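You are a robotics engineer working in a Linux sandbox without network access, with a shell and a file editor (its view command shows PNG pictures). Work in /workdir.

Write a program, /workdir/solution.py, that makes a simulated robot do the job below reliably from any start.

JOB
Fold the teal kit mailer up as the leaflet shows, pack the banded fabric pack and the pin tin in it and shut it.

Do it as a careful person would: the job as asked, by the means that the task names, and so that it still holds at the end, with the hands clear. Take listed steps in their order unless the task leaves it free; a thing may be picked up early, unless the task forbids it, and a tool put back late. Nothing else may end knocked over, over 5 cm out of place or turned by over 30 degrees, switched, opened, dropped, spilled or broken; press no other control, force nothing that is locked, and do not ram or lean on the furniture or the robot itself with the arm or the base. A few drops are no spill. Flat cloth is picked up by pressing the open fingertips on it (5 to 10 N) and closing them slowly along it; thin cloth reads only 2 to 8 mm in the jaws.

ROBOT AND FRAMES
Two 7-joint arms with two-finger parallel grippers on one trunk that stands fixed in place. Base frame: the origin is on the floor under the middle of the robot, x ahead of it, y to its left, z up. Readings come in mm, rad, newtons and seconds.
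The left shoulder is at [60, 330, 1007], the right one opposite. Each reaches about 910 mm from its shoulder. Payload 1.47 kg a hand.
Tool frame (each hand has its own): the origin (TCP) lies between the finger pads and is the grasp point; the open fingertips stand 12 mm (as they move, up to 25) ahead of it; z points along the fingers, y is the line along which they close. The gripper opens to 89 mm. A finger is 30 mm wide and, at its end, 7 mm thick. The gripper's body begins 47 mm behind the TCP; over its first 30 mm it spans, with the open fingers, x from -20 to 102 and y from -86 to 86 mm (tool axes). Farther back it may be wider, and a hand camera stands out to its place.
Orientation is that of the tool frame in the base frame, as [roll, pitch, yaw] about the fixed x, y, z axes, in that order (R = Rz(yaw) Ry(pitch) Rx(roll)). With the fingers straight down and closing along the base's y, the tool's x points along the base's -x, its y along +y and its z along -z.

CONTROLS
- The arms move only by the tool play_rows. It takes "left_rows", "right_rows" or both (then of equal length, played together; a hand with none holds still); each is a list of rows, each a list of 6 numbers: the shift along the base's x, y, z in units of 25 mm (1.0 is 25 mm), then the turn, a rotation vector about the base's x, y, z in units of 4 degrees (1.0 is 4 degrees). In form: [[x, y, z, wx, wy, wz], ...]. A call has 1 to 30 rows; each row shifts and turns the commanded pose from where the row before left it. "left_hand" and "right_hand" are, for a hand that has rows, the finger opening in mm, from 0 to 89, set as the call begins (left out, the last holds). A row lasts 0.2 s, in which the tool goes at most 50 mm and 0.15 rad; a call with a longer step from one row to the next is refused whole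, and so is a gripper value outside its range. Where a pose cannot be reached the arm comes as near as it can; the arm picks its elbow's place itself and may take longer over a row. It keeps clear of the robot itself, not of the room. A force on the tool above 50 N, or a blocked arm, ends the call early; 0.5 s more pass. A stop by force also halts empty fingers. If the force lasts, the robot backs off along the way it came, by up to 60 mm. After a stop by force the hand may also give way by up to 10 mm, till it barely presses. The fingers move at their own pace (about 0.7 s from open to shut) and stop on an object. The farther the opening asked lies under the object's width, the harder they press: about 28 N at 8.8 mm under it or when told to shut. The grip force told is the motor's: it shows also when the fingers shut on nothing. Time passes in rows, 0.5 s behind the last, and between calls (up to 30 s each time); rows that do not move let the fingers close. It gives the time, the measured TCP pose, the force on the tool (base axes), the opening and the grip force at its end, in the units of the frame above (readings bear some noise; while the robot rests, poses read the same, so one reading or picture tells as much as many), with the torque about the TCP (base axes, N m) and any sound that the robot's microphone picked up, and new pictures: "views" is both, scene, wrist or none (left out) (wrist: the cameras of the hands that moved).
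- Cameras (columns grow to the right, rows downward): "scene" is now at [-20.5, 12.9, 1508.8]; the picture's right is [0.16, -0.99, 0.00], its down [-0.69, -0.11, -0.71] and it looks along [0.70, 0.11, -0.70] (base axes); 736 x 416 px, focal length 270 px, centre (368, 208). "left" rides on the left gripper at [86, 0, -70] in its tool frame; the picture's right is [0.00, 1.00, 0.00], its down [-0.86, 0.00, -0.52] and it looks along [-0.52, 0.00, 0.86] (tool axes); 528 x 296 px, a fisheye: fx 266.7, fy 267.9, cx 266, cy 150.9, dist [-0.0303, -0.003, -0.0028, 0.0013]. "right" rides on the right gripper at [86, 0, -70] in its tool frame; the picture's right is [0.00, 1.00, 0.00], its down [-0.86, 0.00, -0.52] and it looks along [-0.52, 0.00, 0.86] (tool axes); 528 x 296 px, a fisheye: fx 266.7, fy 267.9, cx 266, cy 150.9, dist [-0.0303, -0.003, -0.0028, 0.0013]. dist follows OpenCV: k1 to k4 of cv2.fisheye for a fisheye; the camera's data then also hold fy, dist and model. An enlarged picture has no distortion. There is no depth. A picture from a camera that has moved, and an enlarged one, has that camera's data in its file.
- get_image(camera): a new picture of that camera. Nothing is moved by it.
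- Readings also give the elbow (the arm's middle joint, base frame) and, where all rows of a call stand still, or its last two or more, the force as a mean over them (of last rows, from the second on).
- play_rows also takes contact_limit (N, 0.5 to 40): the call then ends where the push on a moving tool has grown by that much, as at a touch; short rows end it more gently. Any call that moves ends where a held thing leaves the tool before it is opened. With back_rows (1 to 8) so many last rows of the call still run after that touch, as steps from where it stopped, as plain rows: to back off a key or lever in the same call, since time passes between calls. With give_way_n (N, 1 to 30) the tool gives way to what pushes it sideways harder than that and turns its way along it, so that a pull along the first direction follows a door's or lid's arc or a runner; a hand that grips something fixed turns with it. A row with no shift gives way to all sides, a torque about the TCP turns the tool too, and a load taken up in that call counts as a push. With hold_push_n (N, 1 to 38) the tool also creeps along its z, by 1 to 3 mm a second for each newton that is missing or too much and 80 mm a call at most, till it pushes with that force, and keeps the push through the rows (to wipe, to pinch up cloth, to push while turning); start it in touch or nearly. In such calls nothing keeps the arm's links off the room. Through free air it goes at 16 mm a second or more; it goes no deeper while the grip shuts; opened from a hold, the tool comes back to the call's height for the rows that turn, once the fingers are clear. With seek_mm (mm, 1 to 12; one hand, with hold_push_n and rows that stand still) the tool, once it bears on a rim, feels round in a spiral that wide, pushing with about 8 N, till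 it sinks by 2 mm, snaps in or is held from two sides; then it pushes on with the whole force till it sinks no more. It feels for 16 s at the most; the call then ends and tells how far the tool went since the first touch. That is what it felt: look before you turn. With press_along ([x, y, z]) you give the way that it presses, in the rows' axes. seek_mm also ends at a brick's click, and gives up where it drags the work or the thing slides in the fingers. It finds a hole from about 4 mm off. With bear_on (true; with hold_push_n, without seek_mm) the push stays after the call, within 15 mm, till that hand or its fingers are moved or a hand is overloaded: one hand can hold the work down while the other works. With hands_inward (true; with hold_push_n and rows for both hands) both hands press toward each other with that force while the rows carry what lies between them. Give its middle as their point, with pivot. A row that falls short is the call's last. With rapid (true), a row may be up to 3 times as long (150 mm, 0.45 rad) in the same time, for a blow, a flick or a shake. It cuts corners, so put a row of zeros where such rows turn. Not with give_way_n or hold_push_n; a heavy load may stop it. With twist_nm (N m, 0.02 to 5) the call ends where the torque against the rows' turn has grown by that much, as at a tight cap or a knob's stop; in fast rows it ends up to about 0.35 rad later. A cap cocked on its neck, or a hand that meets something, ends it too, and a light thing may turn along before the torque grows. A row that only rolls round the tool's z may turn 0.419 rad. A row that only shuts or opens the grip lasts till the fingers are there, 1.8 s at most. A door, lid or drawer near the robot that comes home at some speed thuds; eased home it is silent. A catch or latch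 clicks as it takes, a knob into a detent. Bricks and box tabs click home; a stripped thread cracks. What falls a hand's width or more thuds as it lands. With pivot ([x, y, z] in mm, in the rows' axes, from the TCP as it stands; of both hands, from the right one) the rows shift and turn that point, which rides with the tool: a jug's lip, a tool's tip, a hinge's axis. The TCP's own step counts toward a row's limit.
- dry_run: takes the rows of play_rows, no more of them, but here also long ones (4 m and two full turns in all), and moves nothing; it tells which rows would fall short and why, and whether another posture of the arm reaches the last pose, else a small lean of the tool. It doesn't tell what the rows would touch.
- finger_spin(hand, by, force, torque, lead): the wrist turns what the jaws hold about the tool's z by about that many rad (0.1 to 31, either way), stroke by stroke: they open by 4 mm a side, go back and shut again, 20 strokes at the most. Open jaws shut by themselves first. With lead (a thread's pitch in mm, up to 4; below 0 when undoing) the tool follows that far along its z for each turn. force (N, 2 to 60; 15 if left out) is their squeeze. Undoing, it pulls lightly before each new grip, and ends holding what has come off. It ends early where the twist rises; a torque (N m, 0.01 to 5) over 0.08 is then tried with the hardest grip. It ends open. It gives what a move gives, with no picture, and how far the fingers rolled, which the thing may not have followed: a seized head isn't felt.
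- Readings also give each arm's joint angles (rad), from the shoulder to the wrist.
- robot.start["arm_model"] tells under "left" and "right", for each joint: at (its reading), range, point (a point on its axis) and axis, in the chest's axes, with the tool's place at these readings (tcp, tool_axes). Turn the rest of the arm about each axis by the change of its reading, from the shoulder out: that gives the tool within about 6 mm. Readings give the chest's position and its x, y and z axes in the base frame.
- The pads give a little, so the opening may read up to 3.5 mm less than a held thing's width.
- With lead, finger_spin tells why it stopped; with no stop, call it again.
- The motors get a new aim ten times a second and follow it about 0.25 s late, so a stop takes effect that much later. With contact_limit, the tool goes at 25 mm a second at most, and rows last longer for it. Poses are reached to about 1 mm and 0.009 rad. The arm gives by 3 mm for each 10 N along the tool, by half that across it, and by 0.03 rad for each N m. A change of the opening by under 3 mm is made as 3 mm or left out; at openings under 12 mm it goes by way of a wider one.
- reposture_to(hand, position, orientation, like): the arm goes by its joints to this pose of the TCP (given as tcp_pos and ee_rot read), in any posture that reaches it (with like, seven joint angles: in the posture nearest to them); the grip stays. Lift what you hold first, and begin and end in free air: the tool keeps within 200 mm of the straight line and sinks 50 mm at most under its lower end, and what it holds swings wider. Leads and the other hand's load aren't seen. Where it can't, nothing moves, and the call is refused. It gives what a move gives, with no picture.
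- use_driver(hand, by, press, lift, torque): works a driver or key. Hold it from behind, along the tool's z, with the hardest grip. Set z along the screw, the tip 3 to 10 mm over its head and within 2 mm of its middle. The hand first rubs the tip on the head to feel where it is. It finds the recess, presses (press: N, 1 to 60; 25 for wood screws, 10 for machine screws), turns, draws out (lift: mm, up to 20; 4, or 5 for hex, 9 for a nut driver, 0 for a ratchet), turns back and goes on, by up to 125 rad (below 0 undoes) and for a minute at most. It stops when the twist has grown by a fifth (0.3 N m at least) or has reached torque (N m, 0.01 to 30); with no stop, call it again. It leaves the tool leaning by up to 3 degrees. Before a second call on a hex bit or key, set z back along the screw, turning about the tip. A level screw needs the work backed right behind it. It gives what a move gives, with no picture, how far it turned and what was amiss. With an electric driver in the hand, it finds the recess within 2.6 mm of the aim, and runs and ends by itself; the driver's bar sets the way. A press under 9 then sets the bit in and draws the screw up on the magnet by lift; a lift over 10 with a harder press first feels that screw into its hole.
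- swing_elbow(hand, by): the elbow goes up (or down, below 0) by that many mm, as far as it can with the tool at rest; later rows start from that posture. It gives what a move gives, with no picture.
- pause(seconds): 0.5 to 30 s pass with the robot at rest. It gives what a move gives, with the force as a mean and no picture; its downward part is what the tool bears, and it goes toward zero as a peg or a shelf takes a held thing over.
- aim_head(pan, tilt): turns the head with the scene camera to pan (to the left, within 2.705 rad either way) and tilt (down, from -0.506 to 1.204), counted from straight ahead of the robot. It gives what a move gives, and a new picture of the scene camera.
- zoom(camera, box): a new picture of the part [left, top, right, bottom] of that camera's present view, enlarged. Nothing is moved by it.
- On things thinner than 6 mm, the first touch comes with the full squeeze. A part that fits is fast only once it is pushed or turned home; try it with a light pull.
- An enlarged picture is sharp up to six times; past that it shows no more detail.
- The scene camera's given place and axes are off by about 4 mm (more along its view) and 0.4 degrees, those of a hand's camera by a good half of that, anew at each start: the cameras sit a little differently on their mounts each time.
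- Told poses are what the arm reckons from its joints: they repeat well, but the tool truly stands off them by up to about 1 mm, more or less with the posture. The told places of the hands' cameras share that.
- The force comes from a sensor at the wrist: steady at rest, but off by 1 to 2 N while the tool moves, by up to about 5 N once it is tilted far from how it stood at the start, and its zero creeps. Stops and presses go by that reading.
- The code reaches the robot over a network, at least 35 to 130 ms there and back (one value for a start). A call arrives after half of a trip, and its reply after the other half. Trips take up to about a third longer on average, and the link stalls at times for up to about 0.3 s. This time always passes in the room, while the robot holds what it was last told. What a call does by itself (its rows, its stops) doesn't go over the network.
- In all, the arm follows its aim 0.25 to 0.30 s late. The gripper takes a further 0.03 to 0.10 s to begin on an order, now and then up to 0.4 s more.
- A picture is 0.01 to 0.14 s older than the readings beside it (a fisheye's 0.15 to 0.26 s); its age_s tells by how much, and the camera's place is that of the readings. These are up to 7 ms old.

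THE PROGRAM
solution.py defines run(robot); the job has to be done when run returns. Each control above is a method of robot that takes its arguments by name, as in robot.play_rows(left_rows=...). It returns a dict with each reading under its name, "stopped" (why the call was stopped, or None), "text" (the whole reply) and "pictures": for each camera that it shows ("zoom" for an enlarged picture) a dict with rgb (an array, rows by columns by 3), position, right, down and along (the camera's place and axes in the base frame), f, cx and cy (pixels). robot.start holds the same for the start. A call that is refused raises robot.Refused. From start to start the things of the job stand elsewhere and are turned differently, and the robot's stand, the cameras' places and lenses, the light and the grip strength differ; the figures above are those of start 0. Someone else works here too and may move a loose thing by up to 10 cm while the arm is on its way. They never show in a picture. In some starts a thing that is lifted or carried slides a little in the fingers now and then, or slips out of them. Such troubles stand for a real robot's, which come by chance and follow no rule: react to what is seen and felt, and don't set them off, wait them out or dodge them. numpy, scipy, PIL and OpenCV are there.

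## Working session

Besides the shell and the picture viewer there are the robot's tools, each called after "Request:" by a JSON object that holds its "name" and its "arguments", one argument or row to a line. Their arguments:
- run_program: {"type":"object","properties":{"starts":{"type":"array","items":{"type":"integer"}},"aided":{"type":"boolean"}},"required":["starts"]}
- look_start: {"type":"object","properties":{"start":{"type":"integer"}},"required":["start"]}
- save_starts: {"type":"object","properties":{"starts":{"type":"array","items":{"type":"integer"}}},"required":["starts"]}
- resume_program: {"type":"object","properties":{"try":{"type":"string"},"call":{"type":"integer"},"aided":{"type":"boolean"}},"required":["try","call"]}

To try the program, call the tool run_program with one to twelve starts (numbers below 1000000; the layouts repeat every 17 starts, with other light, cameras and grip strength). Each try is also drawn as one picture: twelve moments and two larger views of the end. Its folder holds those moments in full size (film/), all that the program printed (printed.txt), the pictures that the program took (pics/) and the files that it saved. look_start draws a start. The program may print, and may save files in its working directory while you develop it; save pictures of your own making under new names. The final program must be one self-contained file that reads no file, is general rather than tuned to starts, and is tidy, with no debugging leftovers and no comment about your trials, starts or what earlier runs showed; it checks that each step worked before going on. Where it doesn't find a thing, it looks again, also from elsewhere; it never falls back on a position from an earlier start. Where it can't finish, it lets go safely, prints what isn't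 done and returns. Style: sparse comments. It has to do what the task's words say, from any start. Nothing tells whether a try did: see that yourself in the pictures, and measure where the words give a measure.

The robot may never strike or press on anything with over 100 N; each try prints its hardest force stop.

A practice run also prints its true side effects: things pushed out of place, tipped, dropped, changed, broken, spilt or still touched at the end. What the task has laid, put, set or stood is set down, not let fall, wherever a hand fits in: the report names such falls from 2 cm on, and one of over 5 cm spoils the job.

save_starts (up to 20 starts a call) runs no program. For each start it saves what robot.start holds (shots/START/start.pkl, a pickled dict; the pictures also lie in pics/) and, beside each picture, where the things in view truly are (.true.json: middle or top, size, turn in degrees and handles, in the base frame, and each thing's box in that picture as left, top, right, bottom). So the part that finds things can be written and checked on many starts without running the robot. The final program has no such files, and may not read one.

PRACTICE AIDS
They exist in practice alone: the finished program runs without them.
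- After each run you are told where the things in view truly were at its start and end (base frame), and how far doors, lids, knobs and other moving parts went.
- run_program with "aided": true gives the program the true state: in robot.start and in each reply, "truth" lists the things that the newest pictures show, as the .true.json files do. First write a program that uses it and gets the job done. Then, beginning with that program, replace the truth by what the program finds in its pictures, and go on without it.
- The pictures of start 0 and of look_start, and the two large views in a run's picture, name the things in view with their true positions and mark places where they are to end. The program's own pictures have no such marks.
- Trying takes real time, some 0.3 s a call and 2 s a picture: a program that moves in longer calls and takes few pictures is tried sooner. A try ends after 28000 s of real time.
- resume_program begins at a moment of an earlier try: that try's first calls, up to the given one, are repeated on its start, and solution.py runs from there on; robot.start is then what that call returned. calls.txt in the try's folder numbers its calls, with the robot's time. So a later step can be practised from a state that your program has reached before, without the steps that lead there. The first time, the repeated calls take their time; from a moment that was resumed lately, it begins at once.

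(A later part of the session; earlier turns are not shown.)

```bash
cd /workdir; cat dev/e_job.py
```

```text
# The job

Item = namedtuple('Item', 'name width depth place tint contrast loops')
ITEMS = {L: Item('fabric pack', 52, 10, 32, pink, .22, [oblong(-50, -19, 26, 18), oblong(19, 50, 26, 18)]),
         R: Item('pin tin', 42, 2, -38, label, .39, [oblong(-27, 27, 17, 18)])}


class Job(Rig):
    def __init__(self, robot):
        super().__init__(robot)
        self.correction, self.folds, self.carrying, self.retrying = np.eye(4), {}, {}, False

    def look(self, point, half):
        """The scene camera's picture, enlarged to `half` mm on either side of the point."""
        frame = vec(*self.wide.picture['rgb'].shape[1::-1])
        size = frame * min(.5, half * self.wide.picture['f'] / np.linalg.norm(point - self.wide.eye) / frame[0])
        middle = np.clip(self.wide.project(point), size, frame - size)
        reply = self.call('zoom', camera='scene', box=[round(float(k)) for k in (*middle - size, *middle + size)])
        return View(reply['pictures']['zoom'], self.correction)

    def views(self, point, half, hand):
        """Pictures of a place: from the head and, where that one won't do, from this hand."""
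        yield self.look(point, half)
        was = self.aim[hand]
        self.go(hand, shift(*point + 300 * Z + 140 * was[:3, 0] - was[:3, 3]) @ was, may_stop=True)
        picture = self.call('get_image', camera=hand)['pictures'][hand]
        self.go(hand, was)
        yield View(picture)

    def stand_off(self, *hands):
        self.move({hand: shift(*vec(340, 470 * SIDE[hand], TOP + 260) - self.aim[hand][:3, 3]) @ self.aim[hand]
                   for hand in hands})

    def calibrate(self):
        """Corrects the scene camera's place by where it sees the fingertips."""
        for hand in SIDE:
            self.park(hand)
        picture = self.call('aim_head', pan=0., tilt=.87)['pictures']['scene']
        self.correction, self.wide = np.eye(4), View(picture)
        eye, tips, sights = self.wide.eye, [], []
        spots = {hand: vec(490, 130 * s, TOP + 60) for hand, s in SIDE.items()}
        self.move({hand: tool(spots[hand], vec(0, -s, -1), s * np.cross(vec(0, -s, -1), spots[hand] - eye), tip(0) * Z)
                   for hand, s in SIDE.items()}, grip={L: 0, R: 0}, rest=2)
        for hand in SIDE:
            pose = self.pose(hand)
            face = 4.5 * np.sign(apply(inv(pose), eye)[1])
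            finger = apply(pose, [(x, face, z) for z, x, _ in oblong(-12, tip(0), 15) if z > -12])
            error, fit = self.look(spots[hand], 170).match(dark, [finger], np.eye(4), 22, 0, 3)
            check(fit > .4, 'the fingertips are not seen')
            tips.append(finger.mean(0))
            sights.append(unit(apply(error, tips[-1]) - eye))

        def moved(p):
            return shift(*p[:3] * 5) @ turn(X, p[3] * .4, eye) @ turn(Y, p[4] * .4, eye) @ turn(Z, p[5] * .4, eye)

        self.correction = moved(least_squares(
            lambda p: np.r_[p, np.cross(sights, apply(inv(moved(p)), tips) - eye).ravel() / .4], np.zeros(6)).x)
        self.wide = View(picture, self.correction)
        self.move({hand: sided(tool(vec(400, 360, TOP + 240), -Z, X), hand) for hand in SIDE})
        self.stand_off(L, R)
        self.edge = self.look(vec(450, 0, TOP), 600).table_edge()
        self.home = shift(np.clip(480, self.edge + 60, self.edge + 80), 0, TOP)

    def locate(self, *creases):
        """Finds the mailer near where it was, and then the angles of these creases."""
        for view in self.views(apply(self.box, (50, 0, 0)), 390, L if R in self.carrying else R):
            box, fit = view.match(teal, view.faces(self.box, self.folds), self.box, 120, 30, 8)
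            if fit > .08:
                break
        else:
            raise Trouble('the mailer is not seen')
        loose = [name for wall in ('front', 'back', 'left outer', 'right outer') if self.folds.get(wall, 0) % 90
                 for name in carried(wall)]
        sure = [name for name in PANELS if name not in loose + carried('lid') * ('back' in self.folds)]
        self.view, (self.box, _) = view, view.match(teal, view.faces(box, self.folds, sure), box, 6, 2, 2)
        for name in creases:
            self.folds[name] = view.angle(self.box, self.folds, name)
        return self.box

    def looks_like(self, folds):
        return any(self.view.fits(self.box, {**folds, 'lid': folds.get('lid', 0) - lean}) for lean in (0, 2, 4, 6))

    def confirm(self, folds, complaint):
        self.folds.update(folds)
        self.locate()
        check(self.looks_like(self.folds), complaint)

    def find_item(self, hand, guess=None):
        item, s = ITEMS[hand], SIDE[hand]
        if guess is not None:
            pose, fit = self.look(guess[:3, 3], 200).match(item.tint, item.loops, guess, 6, 6, 2)
            check(fit > .2, f'the {item.name} has been moved')
            return pose if (s * yaw(pose) - 10) % 360 < 180 else pose @ turn(Z, 180)
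        self.stand_off(hand)
        tiles = [shift(x, s * y, TOP) for x in (420, 580, 740) for y in (170, 330, 490)]
        for view in self.views(tiles[4][:3, 3], 480, hand):
            pose, fit = max((view.match(item.tint, item.loops, tile, 85, 90, 5) for tile in tiles), key=lambda f: f[1])
            if fit > .21:
                with suppress(Trouble):
                    return self.find_item(hand, pose)
        raise Trouble(f'the {item.name} is not seen')

    def pick(self, hand):
        item = ITEMS[hand]
        self.park(hand, -90)
        pose, grip = self.find_item(hand), item_grip(item.width)
        self.go(hand, shift(z=110) @ pose @ grip, grip=item.width + 28)
        pose = self.find_item(hand, pose)
        self.go(hand, shift(z=24) @ pose @ grip, step=25)
        self.go(hand, pose @ grip, step=5, contact_limit=8)
        check(abs(self.grip(hand, item.width - 7) - item.width) < 4.5, f'the {item.name} is not in the fingers')
        self.carrying[hand] = grip
        return grip

    def set_aside(self, hand):
        item, s = ITEMS[hand], SIDE[hand]
        high, grip = (100, self.carrying[hand]) if hand in self.carrying else (12, self.pick(hand))
        spot = shift(self.edge + 80, 470 * s, TOP) @ turn(Z, 60 * s) @ grip
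        lifted = shift(z=high + (spot - self.aim[hand])[2, 3]) @ self.aim[hand]
        self.go(hand, [lifted, shift(z=high) @ spot, shift(z=12) @ spot], step=25)
        self.go(hand, shift(z=-1) @ spot, step=3, contact_limit=4, may_stop=True)
        check(self.width(hand) > item.width - 4.5, f'the {item.name} slipped out')
        del self.carrying[hand]
        self.leave(hand, item.width + 24, 100)

    def slide_blank(self):
        """Drags the flat blank under two fingertips till its front wall overhangs the table's edge."""
        goal, middle = shift(self.edge + 46, 0, TOP), vec(35, 0, 0)
        self.stand_off(L, R)
        view, guess = self.look(vec(560, 0, TOP), 560), shift(540, 0, TOP)
        self.box, _ = view.match(teal, view.faces(guess, {}), guess, 220, 180, 14)
        for _ in range(20):
            centre, off = apply(self.locate(), middle), yaw(goal @ inv(self.box))
            way = apply(goal, middle) - centre
            if abs(off) < 3 and abs(way[0]) < 5 and abs(way[1]) < 15:
                break
            off = np.clip(off, -30, 30) * (np.linalg.norm(way) < 90)
            way *= min(1, 75 / np.linalg.norm(way))
            paths = {}
            for hand, s in SIDE.items():
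                points = [centre + k * way + apply(turn(Z, k * off), s * 90 * Y) for k in np.linspace(-.3, 1.2, 7)]
                trailing = vec(.35 if points[-1][0] < points[0][0] else -.15, -.3 * s, -1)
                paths[hand] = [tool(point + (CARD + 1) * Z, trailing, X, 29 * Z) for point in points]
            self.move({hand: [shift(z=60) @ p[0], shift(z=4) @ p[0]] for hand, p in paths.items()}, grip={L: 0, R: 0})
            self.move({hand: self.aim[hand] for hand in SIDE}, rest=5, hold_push_n=8, press_along=[0, 0, -1])
            self.aim.update({hand: p[0] for hand, p in paths.items()})
            self.move({hand: p[1:] for hand, p in paths.items()}, step=6, may_stop=True,
                      hold_push_n=8, press_along=[0, 0, -1])
            self.ease({L: 40 * Z, R: 40 * Z})
            self.stand_off(L, R)
            self.box = shift(*way) @ turn(Z, off, centre) @ self.box
        else:
            raise Trouble('the blank does not follow the fingers')

    def hold_down(self, hand, pose, opening=0):
        self.go(hand, [shift(z=70) @ pose, shift(z=5) @ pose], grip=opening)
        self.press(hand, 24, rest=7, bear_on=True)

    def fold_front(self):
        for hand in SIDE:
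            self.park(hand)
        box = self.locate('front')
        self.hold_down(L, box @ tool(vec(22, 40, CARD), vec(0, -.5, -1), X, 27 * Z))
        first = self.folds['front'] - 30
        start = box @ front_push(first, 85)
        self.go(R, [shift(z=150) @ start, start], grip=0)
        self.go(R, [box @ front_push(a) for a in (first, *span(first, 125, 10))], step=15)
        self.press(R, 13, box[:3, :3] @ unit(X - Z), rest=12)
        self.wait(30)
        self.ease({R: box[:3, :3] @ vec(-14, 0, 14)})
        self.go(R, [box @ front_push(a) for a in span(125, 50, 10)], step=15)
        self.ease({L: 40 * Z, R: vec(-30, -20, 40)})
        for hand in SIDE:
            self.leave(hand)
        self.folds['front'] = 80
        self.locate('front')
        check(self.folds['front'] > 76, 'the front wall does not stand')

    def hold_front(self, hand, wall):
        """Takes the mailer by its front wall and brings it home, the wall at this angle."""
        self.park(hand, 90)
        pose = self.locate('front') @ front_grip(hand, self.folds['front'])
        self.go(hand, [backed(pose, 130), backed(pose, 55)], grip=40)
        self.go(hand, pose, step=15)
        self.pinch(hand, 'front wall')
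        self.go(hand, self.home @ front_grip(hand, wall), step=12)
        self.box = self.home
        return self.aim[hand]

    def pinch(self, hand, name):
        check(1.5 < self.grip(hand, 0) < 5, f'the {name} is not in the fingers')

    def raise_back(self):
        """Tips the blank so that the other hand gets at a lid wing, and swings the back wall up by it."""
        self.park(L, 140)
        home, hold = self.home, inv(self.home) @ self.hold_front(R, 83)

        def tipped(k):
            return home @ turn(X, 20 * k, (0, -220, 0))

        def wing(k):
            return tipped(k) @ turn(Y, 26 * k - 20, (-HALF_DEEP, 0, MID)) @ wing_hold(0)

        self.go(R, [tipped(k) @ hold for k in span(0, 1, .1)], step=10)
        try:
            self.go(L, [shift(-40, 0, 50) @ backed(wing(1), 110), backed(wing(1), 60)], grip=55)
            self.go(L, wing(1), step=15)
            self.pinch(L, 'lid wing')
        except Trouble:
            self.leave(L, 40)
            if self.width(R) > 1.5:
                self.go(R, [tipped(k) @ hold for k in span(1, 0, .1)], contact_limit=5, may_stop=True)
            raise
        self.go(L, self.aim[L], grip=14, rest=3, may_stop=True)
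        self.move({R: [tipped(k) @ hold for k in span(1, 0, .07)], L: [wing(k) for k in span(1, 0, .07)]}, step=20)
        self.move({}, grip={L: 22, R: 40}, rest=3)
        base = home @ sided(tool(vec(5, 20, CARD), vec(.1, -.3, -1), Y, 28 * Z), R)
        self.go(R, [backed(self.aim[R], 70), shift(z=75) @ base])
        self.go(R, shift(-4, 0, 35) @ base, grip=0)
        self.go(R, shift(z=4) @ base, step=5)
        self.press(R, 15, bear_on=True)
        self.go(L, [home @ wing_hold(a) for a in (*span(33, 82, 5), *span(82, 42, 5))], step=15)
        self.ease({R: 90 * Z})
        self.hold_side(home)
        self.go(L, [home @ wing_hold(a) for a in span(42, 146, 5)], grip=14, step=15, rest=3)
        self.go(L, [home @ wing_hold(a) for a in span(146, 76, 5)], step=20)
        self.leave(L, 40, 80)
        self.leave(R)
        self.folds['back'] = 72
        self.locate('back')
        check(self.folds['back'] > 55, 'the back wall does not stand')

    def hold_side(self, box):
        self.hold_down(R, box @ sided(tool(vec(0, 175, CARD), vec(0, -.5, -1), Y, (tip(72) + 5) * Z), R), 72)

    def get_behind(self, box):
        start = box @ back_push(min(68, self.folds['back'] - 4))
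        way_in = [shift(0, 120, 90) @ start, shift(0, 90, 0) @ start, start]
        self.go(L, way_in, grip=0, step=25)
        return way_in[::-1]

    def crease_back(self):
        self.park(L)
        self.park(R, 90)
        box = self.locate('back')
        self.hold_side(box)
        way_out = self.get_behind(box)
        self.go(L, [box @ back_push(a) for a in span(68, 136, 7)], step=12)
        self.press(L, 26, rest=14)
        self.wait(30)
        self.ease({L: vec(8, 0, 24)})
        self.go(L, [box @ back_push(a) for a in span(125, 68, 7)] + way_out, step=15)
        self.leave(L, back=0)
        self.leave(R)
        self.folds['back'] = 88
        self.locate('back')
        check(self.folds['back'] > 83, 'the back wall does not stand upright')

    def fold_ears(self, hand):
        box, ears = self.home, {f'{hand} back ear': 'back', f'{hand} front ear': 'front'}
        self.park(hand, 140)
        self.hold_front(OTHER[hand], 86)
        for name, end in ears.items():
            first = -35 if end == 'back' else -18
            start = box @ ear_push(hand, end, first)
            self.go(hand, [backed(start, 130), backed(start, 50)], grip=0)
            self.go(hand, start, step=20)
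            self.go(hand, [box @ ear_push(hand, end, a) for a in span(first, 161, 9)], step=12, rest=8)
            self.go(hand, [box @ ear_push(hand, end, a) for a in span(161, 110, 15)], step=12)
            self.go(hand, shift(0, SIDE[hand] * 30, 90) @ self.aim[hand], step=20)
            self.folds[name] = 85
        self.leave(hand)
        self.leave(OTHER[hand], 40, roll=90)
        self.locate('front', 'back', *ears)
        check(min(self.folds[name] for name in ears) > 70, f'the {hand} ears do not stay in')

    def lift_side(self, hand):
        """Catches a side's edge from below, where it overhangs the table, and bends it up."""
        box, holder, near = self.home, OTHER[hand], shift(self.edge + 8, 0, TOP)
        self.park(hand, -100)
        hold = self.hold_front(holder, 88)
        self.go(holder, near @ front_grip(holder, 88), step=15)
        start, out = near @ roll_push(hand, -5), shift(y=SIDE[hand] * 50)
        self.go(hand, [shift(z=120) @ out @ start, out @ start], grip=0)
        self.go(hand, start, step=20)
        self.go(hand, [near @ roll_push(hand, a) for a in span(-5, 20, 6)], step=15)
        self.move({holder: hold, hand: box @ roll_push(hand, 20)}, step=15)
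        self.go(hand, [box @ roll_push(hand, a) for a in (*span(20, 92, 7), *span(92, 34, 12))], step=15)
        self.leave(hand, roll=-100)
        self.leave(holder, 40, roll=90)
        self.folds[hand + ' outer'] = 44
        self.locate(hand + ' outer')
        check(self.folds[hand + ' outer'] > 34, f'the {hand} wall does not stay up')

    def roll_side(self, hand):
        box, holder, creases = self.home, OTHER[hand], [f'{hand} {name}' for name in ('outer', 'top', 'inner')]
        self.park(hand)
        self.hold_front(holder, 88)
        if hand == L:
            way_out = self.get_behind(box)
            self.go(L, [box @ back_push(a) for a in span(68, 93, 5)], step=8, rest=2)
            self.go(L, way_out, step=20)
            self.leave(L, back=0)
        self.park(hand, -100)
        if creases[1] in self.folds:
            start = box @ curl_push(hand, 34)
            self.go(hand, [shift(z=80) @ backed(start, 70), backed(start, 70)], grip=54)
            self.go(hand, [box @ curl_push(hand, a) for a in (34, *span(34, 90, 6))], step=10, may_stop=True)
        else:
            self.go(hand, backed(box @ roll_push(hand, 30), 70), grip=0)
            self.go(hand, [box @ roll_push(hand, a) for a in (30, *span(30, 92, 7))], step=15)
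            self.go(hand, box @ roll_push(hand, 92, 54), grip=54, step=10)
            self.go(hand, [box @ roll_push(hand, a, 54) for a in span(92, 180, 8)], step=10)
        self.folds.update(zip(creases, (42, 40, 60)))
        for fold, opening in ((205, 52), (225, 47), (240, 40), (250, 31)):
            self.go(hand, box @ roll_push(hand, fold, opening), grip=opening, step=4, may_stop=True)
        clicks = self.clicks
        self.go(hand, box @ roll_push(hand, 270, 10), grip=0, step=3, rest=4, may_stop=True)
        check(7 < self.width(hand) < 13, f'the {hand} wall does not roll over')
        self.press(hand, 32, rest=12, may_stop=True)
        self.grip(hand, 24)
        self.ease({hand: 75 * Z})
        top = box @ sided(tool(vec(0, 84, HIGH + CARD), -Z, -X, tip(0) * Z), hand)
        self.go(hand, shift(z=20) @ top)
        self.grip(hand, 0)
        for newtons in (30, 37):
            self.go(hand, shift(z=4) @ top, step=7)
            self.press(hand, newtons, rest=9)
            self.ease({hand: 20 * Z})
            if self.clicks - clicks > 1:
                break
        self.leave(hand, roll=-90)
        self.leave(holder, 40, roll=90)
        locked = {**self.folds, **dict.fromkeys((*creases, 'front', 'back'), 90)}
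        if self.clicks - clicks < 2:
            self.locate()
            check(self.looks_like(locked), f'the tabs of the {hand} wall do not click home')
        self.folds = locked

    def packed(self, item):
        floor = self.locate() @ shift(z=CARD)
        return self.view.match(item.tint, item.loops, floor, 55, 90, 4)[1] > item.contrast

    def pack(self, hand):
        item, s = ITEMS[hand], SIDE[hand]
        if self.retrying and self.packed(item):
            return
        grip = self.pick(hand)
        box = self.locate()

        def inside(u, high):
            return box @ shift(u, item.place, CARD + high) @ turn(X, 10 * s, (0, -s * item.width / 2, 0)) @ grip

        self.go(hand, shift(z=25) @ self.aim[hand], step=25)
        self.go(hand, [box @ shift(-10, s * 270, 25) @ turn(Z, s * 50) @ grip,
                       box @ shift(-12, s * 190, 95) @ turn(Z, s * 35) @ grip,
                       box @ shift(-12, item.place, 95) @ grip, inside(-10, 78)], step=30)
        # The pack is nearly as long as the box: nudging the lid with it lines the two up.
        self.go(hand, [inside(item.depth + 2, 76), inside(item.depth, 70)], step=6)
        if not self.go(hand, inside(item.depth, 14), step=5, contact_limit=6, may_stop=True):
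            self.go(hand, inside(item.depth, -3), step=2, contact_limit=3, may_stop=True)
        check(self.width(hand) > item.width - 4.5, f'the {item.name} slipped out')
        check((self.aim[hand] - inside(0, 25))[2, 3] < 0, f'the {item.name} does not go in')
        del self.carrying[hand]
        self.grip(hand, item.width + 7)
        self.go(hand, shift(*box[:3, :3] @ vec(-8, -s * 10, 60)) @ self.aim[hand], step=15)
        self.go(hand, shift(-25, 0, 60) @ self.aim[hand])
        self.leave(hand, back=30, roll=-90)
        check(self.packed(item), f'the {item.name} is not seen in the box')

    def hold_tuck(self, hand, box, fold=0):
        hold = box @ tuck_grip(hand, fold)
        self.park(hand, 90)
        self.go(hand, [shift(z=110) @ box @ tuck_grip(hand), shift(z=fold) @ backed(hold, 65), backed(hold, 65)], grip=55)
        self.go(hand, hold, step=20)
        self.pinch(hand, 'tuck flap')
        self.go(hand, shift(z=-1.5) @ hold, rest=1)

    def fold_wing(self, hand):
        name = hand + ' wing'
        self.park(hand)
        box = self.locate()
        self.hold_tuck(OTHER[hand], box)
        start = box @ wing_push(hand, -18)
        self.go(hand, [backed(start, 130), backed(start, 50)], grip=0)
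        self.go(hand, start, step=20)
        self.go(hand, [box @ wing_push(hand, a) for a in span(-18, 168, 9)], step=12, rest=3)
        self.wait(8)
        self.go(hand, [box @ wing_push(hand, a) for a in span(168, 72, 12)], step=12)
        self.leave(hand, back=100)
        self.leave(OTHER[hand], 55, roll=90)
        self.confirm({name: 95}, f'the {name} does not stay folded')

    def hold_rim(self, box):
        self.park(R)
        self.hold_down(R, box @ sided(against(vec(-8, 83, HIGH + CARD), Z, vec(0, -.9, -1), X), R))

    def fold_tuck(self):
        box = self.locate('tuck')
        first = np.clip(self.folds['tuck'], 0, 55) if self.retrying else 0
        self.hold_tuck(L, box, first)
        self.hold_rim(box)
        self.go(L, [box @ shift(z=-2) @ tuck_grip(L, a) for a in span(first, 106, 5)], step=15, rest=3)
        self.go(L, [box @ shift(z=-1) @ tuck_grip(L, a) for a in span(106, 54, 8)], step=25)
        self.grip(L, 26)
        # Up and forward again, or the elbow ends behind the shoulder.
        away = backed(self.aim[L], 72)
        self.go(L, [away, shift(z=60) @ away, shift(z=130) @ box @ tuck_grip(L)], may_stop=True)
        self.leave(L, back=0, roll=90)
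        self.leave(R)
        self.confirm({'tuck': 50}, 'the tuck flap does not stay folded')

    def steer_lid(self, box):
        """Swings the lid down between open jaws that bend the tuck flap in behind the front wall."""
        self.hold_rim(box)
        start = box @ lid_push(-6, 22, 10, 85)
        self.go(L, [shift(0, 60, 100) @ start, shift(z=70) @ start], grip=85)
        self.go(L, start, step=20)
        self.go(L, [box @ lid_push(a, 24, 10 + a / 4, 85) for a in span(-6, 35, 5)] + [box @ lid_push(50, 20, 20)], step=12)
        self.grip(L, 54)
        path = ([flap_push(np.interp(a, [60, 100, 114], [50, 52, 56]), a) for a in span(56, 114, 5)]
                + [flap_push(a, 114) for a in span(56, 69, 2)])
        self.go(L, [box @ pose for pose in path], step=6)
        self.go(L, [box @ lid_push(69 + 3 * k, 52 - 32 * k, 25 * k - 15) for k in span(0, 1, .15)], step=6, may_stop=True)
        self.go(L, [box @ lid_push(a, 20, 6) for a in span(72, 92, 2)], step=5, rest=2, may_stop=True)

    def shut_lid(self):
        self.park(L, 90)
        box = self.locate()
        if self.retrying and 68 < self.folds.get('lid', 0) < 95:
            self.hold_down(L, box @ lid_push(self.folds['lid'], 16, 0, 0))
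            self.ease({L: 50 * Z})
        else:
            self.steer_lid(box)
        self.leave(L)
        self.leave(R)
        self.folds.update(lid=90, tuck=90)
        self.locate('lid')
        check(self.folds['lid'] > 86, 'the lid does not stay shut')
        check(self.looks_like(self.folds), 'the flaps do not go in')

    def let_go(self):
        for hand in SIDE:
            with suppress(Trouble):
                if hand in self.carrying and self.width(hand) > ITEMS[hand].width - 4.5:
                    self.set_aside(hand)
                self.carrying.pop(hand, None)
                self.leave(hand, min(89, self.width(hand) + 16))

    def fetch(self):
        """Brings the mailer home by its front wall if it has strayed."""
        if self.folds.get('front', 0) < 60 or 'tuck' in self.folds:
            return
        if gap(self.locate(), self.home) > 25 or abs(yaw(self.box)) > 8:
            hand = L if yaw(self.box) > 0 else R
            self.hold_front(hand, self.folds['front'])
            self.leave(hand, 40)

    def attempt(self, step, *args):
        for self.retrying in (False, True, True, True):
            try:
                if self.retrying:
                    self.fetch()
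                step(*args)
                return True
            except Trouble as trouble:
                print('Trouble:', trouble)
                self.let_go()
        return False


def run(robot):
    job = Job(robot)
    plan = [('find the table', job.calibrate),
            ('move the fabric pack aside', job.set_aside, L),
            ('move the pin tin aside', job.set_aside, R),
            ('slide the blank to the edge', job.slide_blank),
            ('fold the front wall up', job.fold_front),
            ('fold the back wall up', job.raise_back),
            ('crease the back wall', job.crease_back),
            ('fold the right ears in', job.fold_ears, R),
            ('fold the left ears in', job.fold_ears, L),
            ('fold the left wall up', job.lift_side, L),
            ('roll the left wall over', job.roll_side, L),
            ('fold the right wall up', job.lift_side, R),
            ('roll the right wall over', job.roll_side, R),
            ('pack the fabric pack', job.pack, L),
            ('pack the pin tin', job.pack, R),
            ('fold the left wing', job.fold_wing, L),
            ('fold the right wing', job.fold_wing, R),
            ('fold the tuck flap', job.fold_tuck),
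            ('shut the lid', job.shut_lid)]
    for i, (_, *step) in enumerate(plan):
        if not job.attempt(*step):
            print('Not done:', ', '.join(name for name, *_ in plan[i:]))
            return
    print('The mailer is folded, packed and shut.')
```

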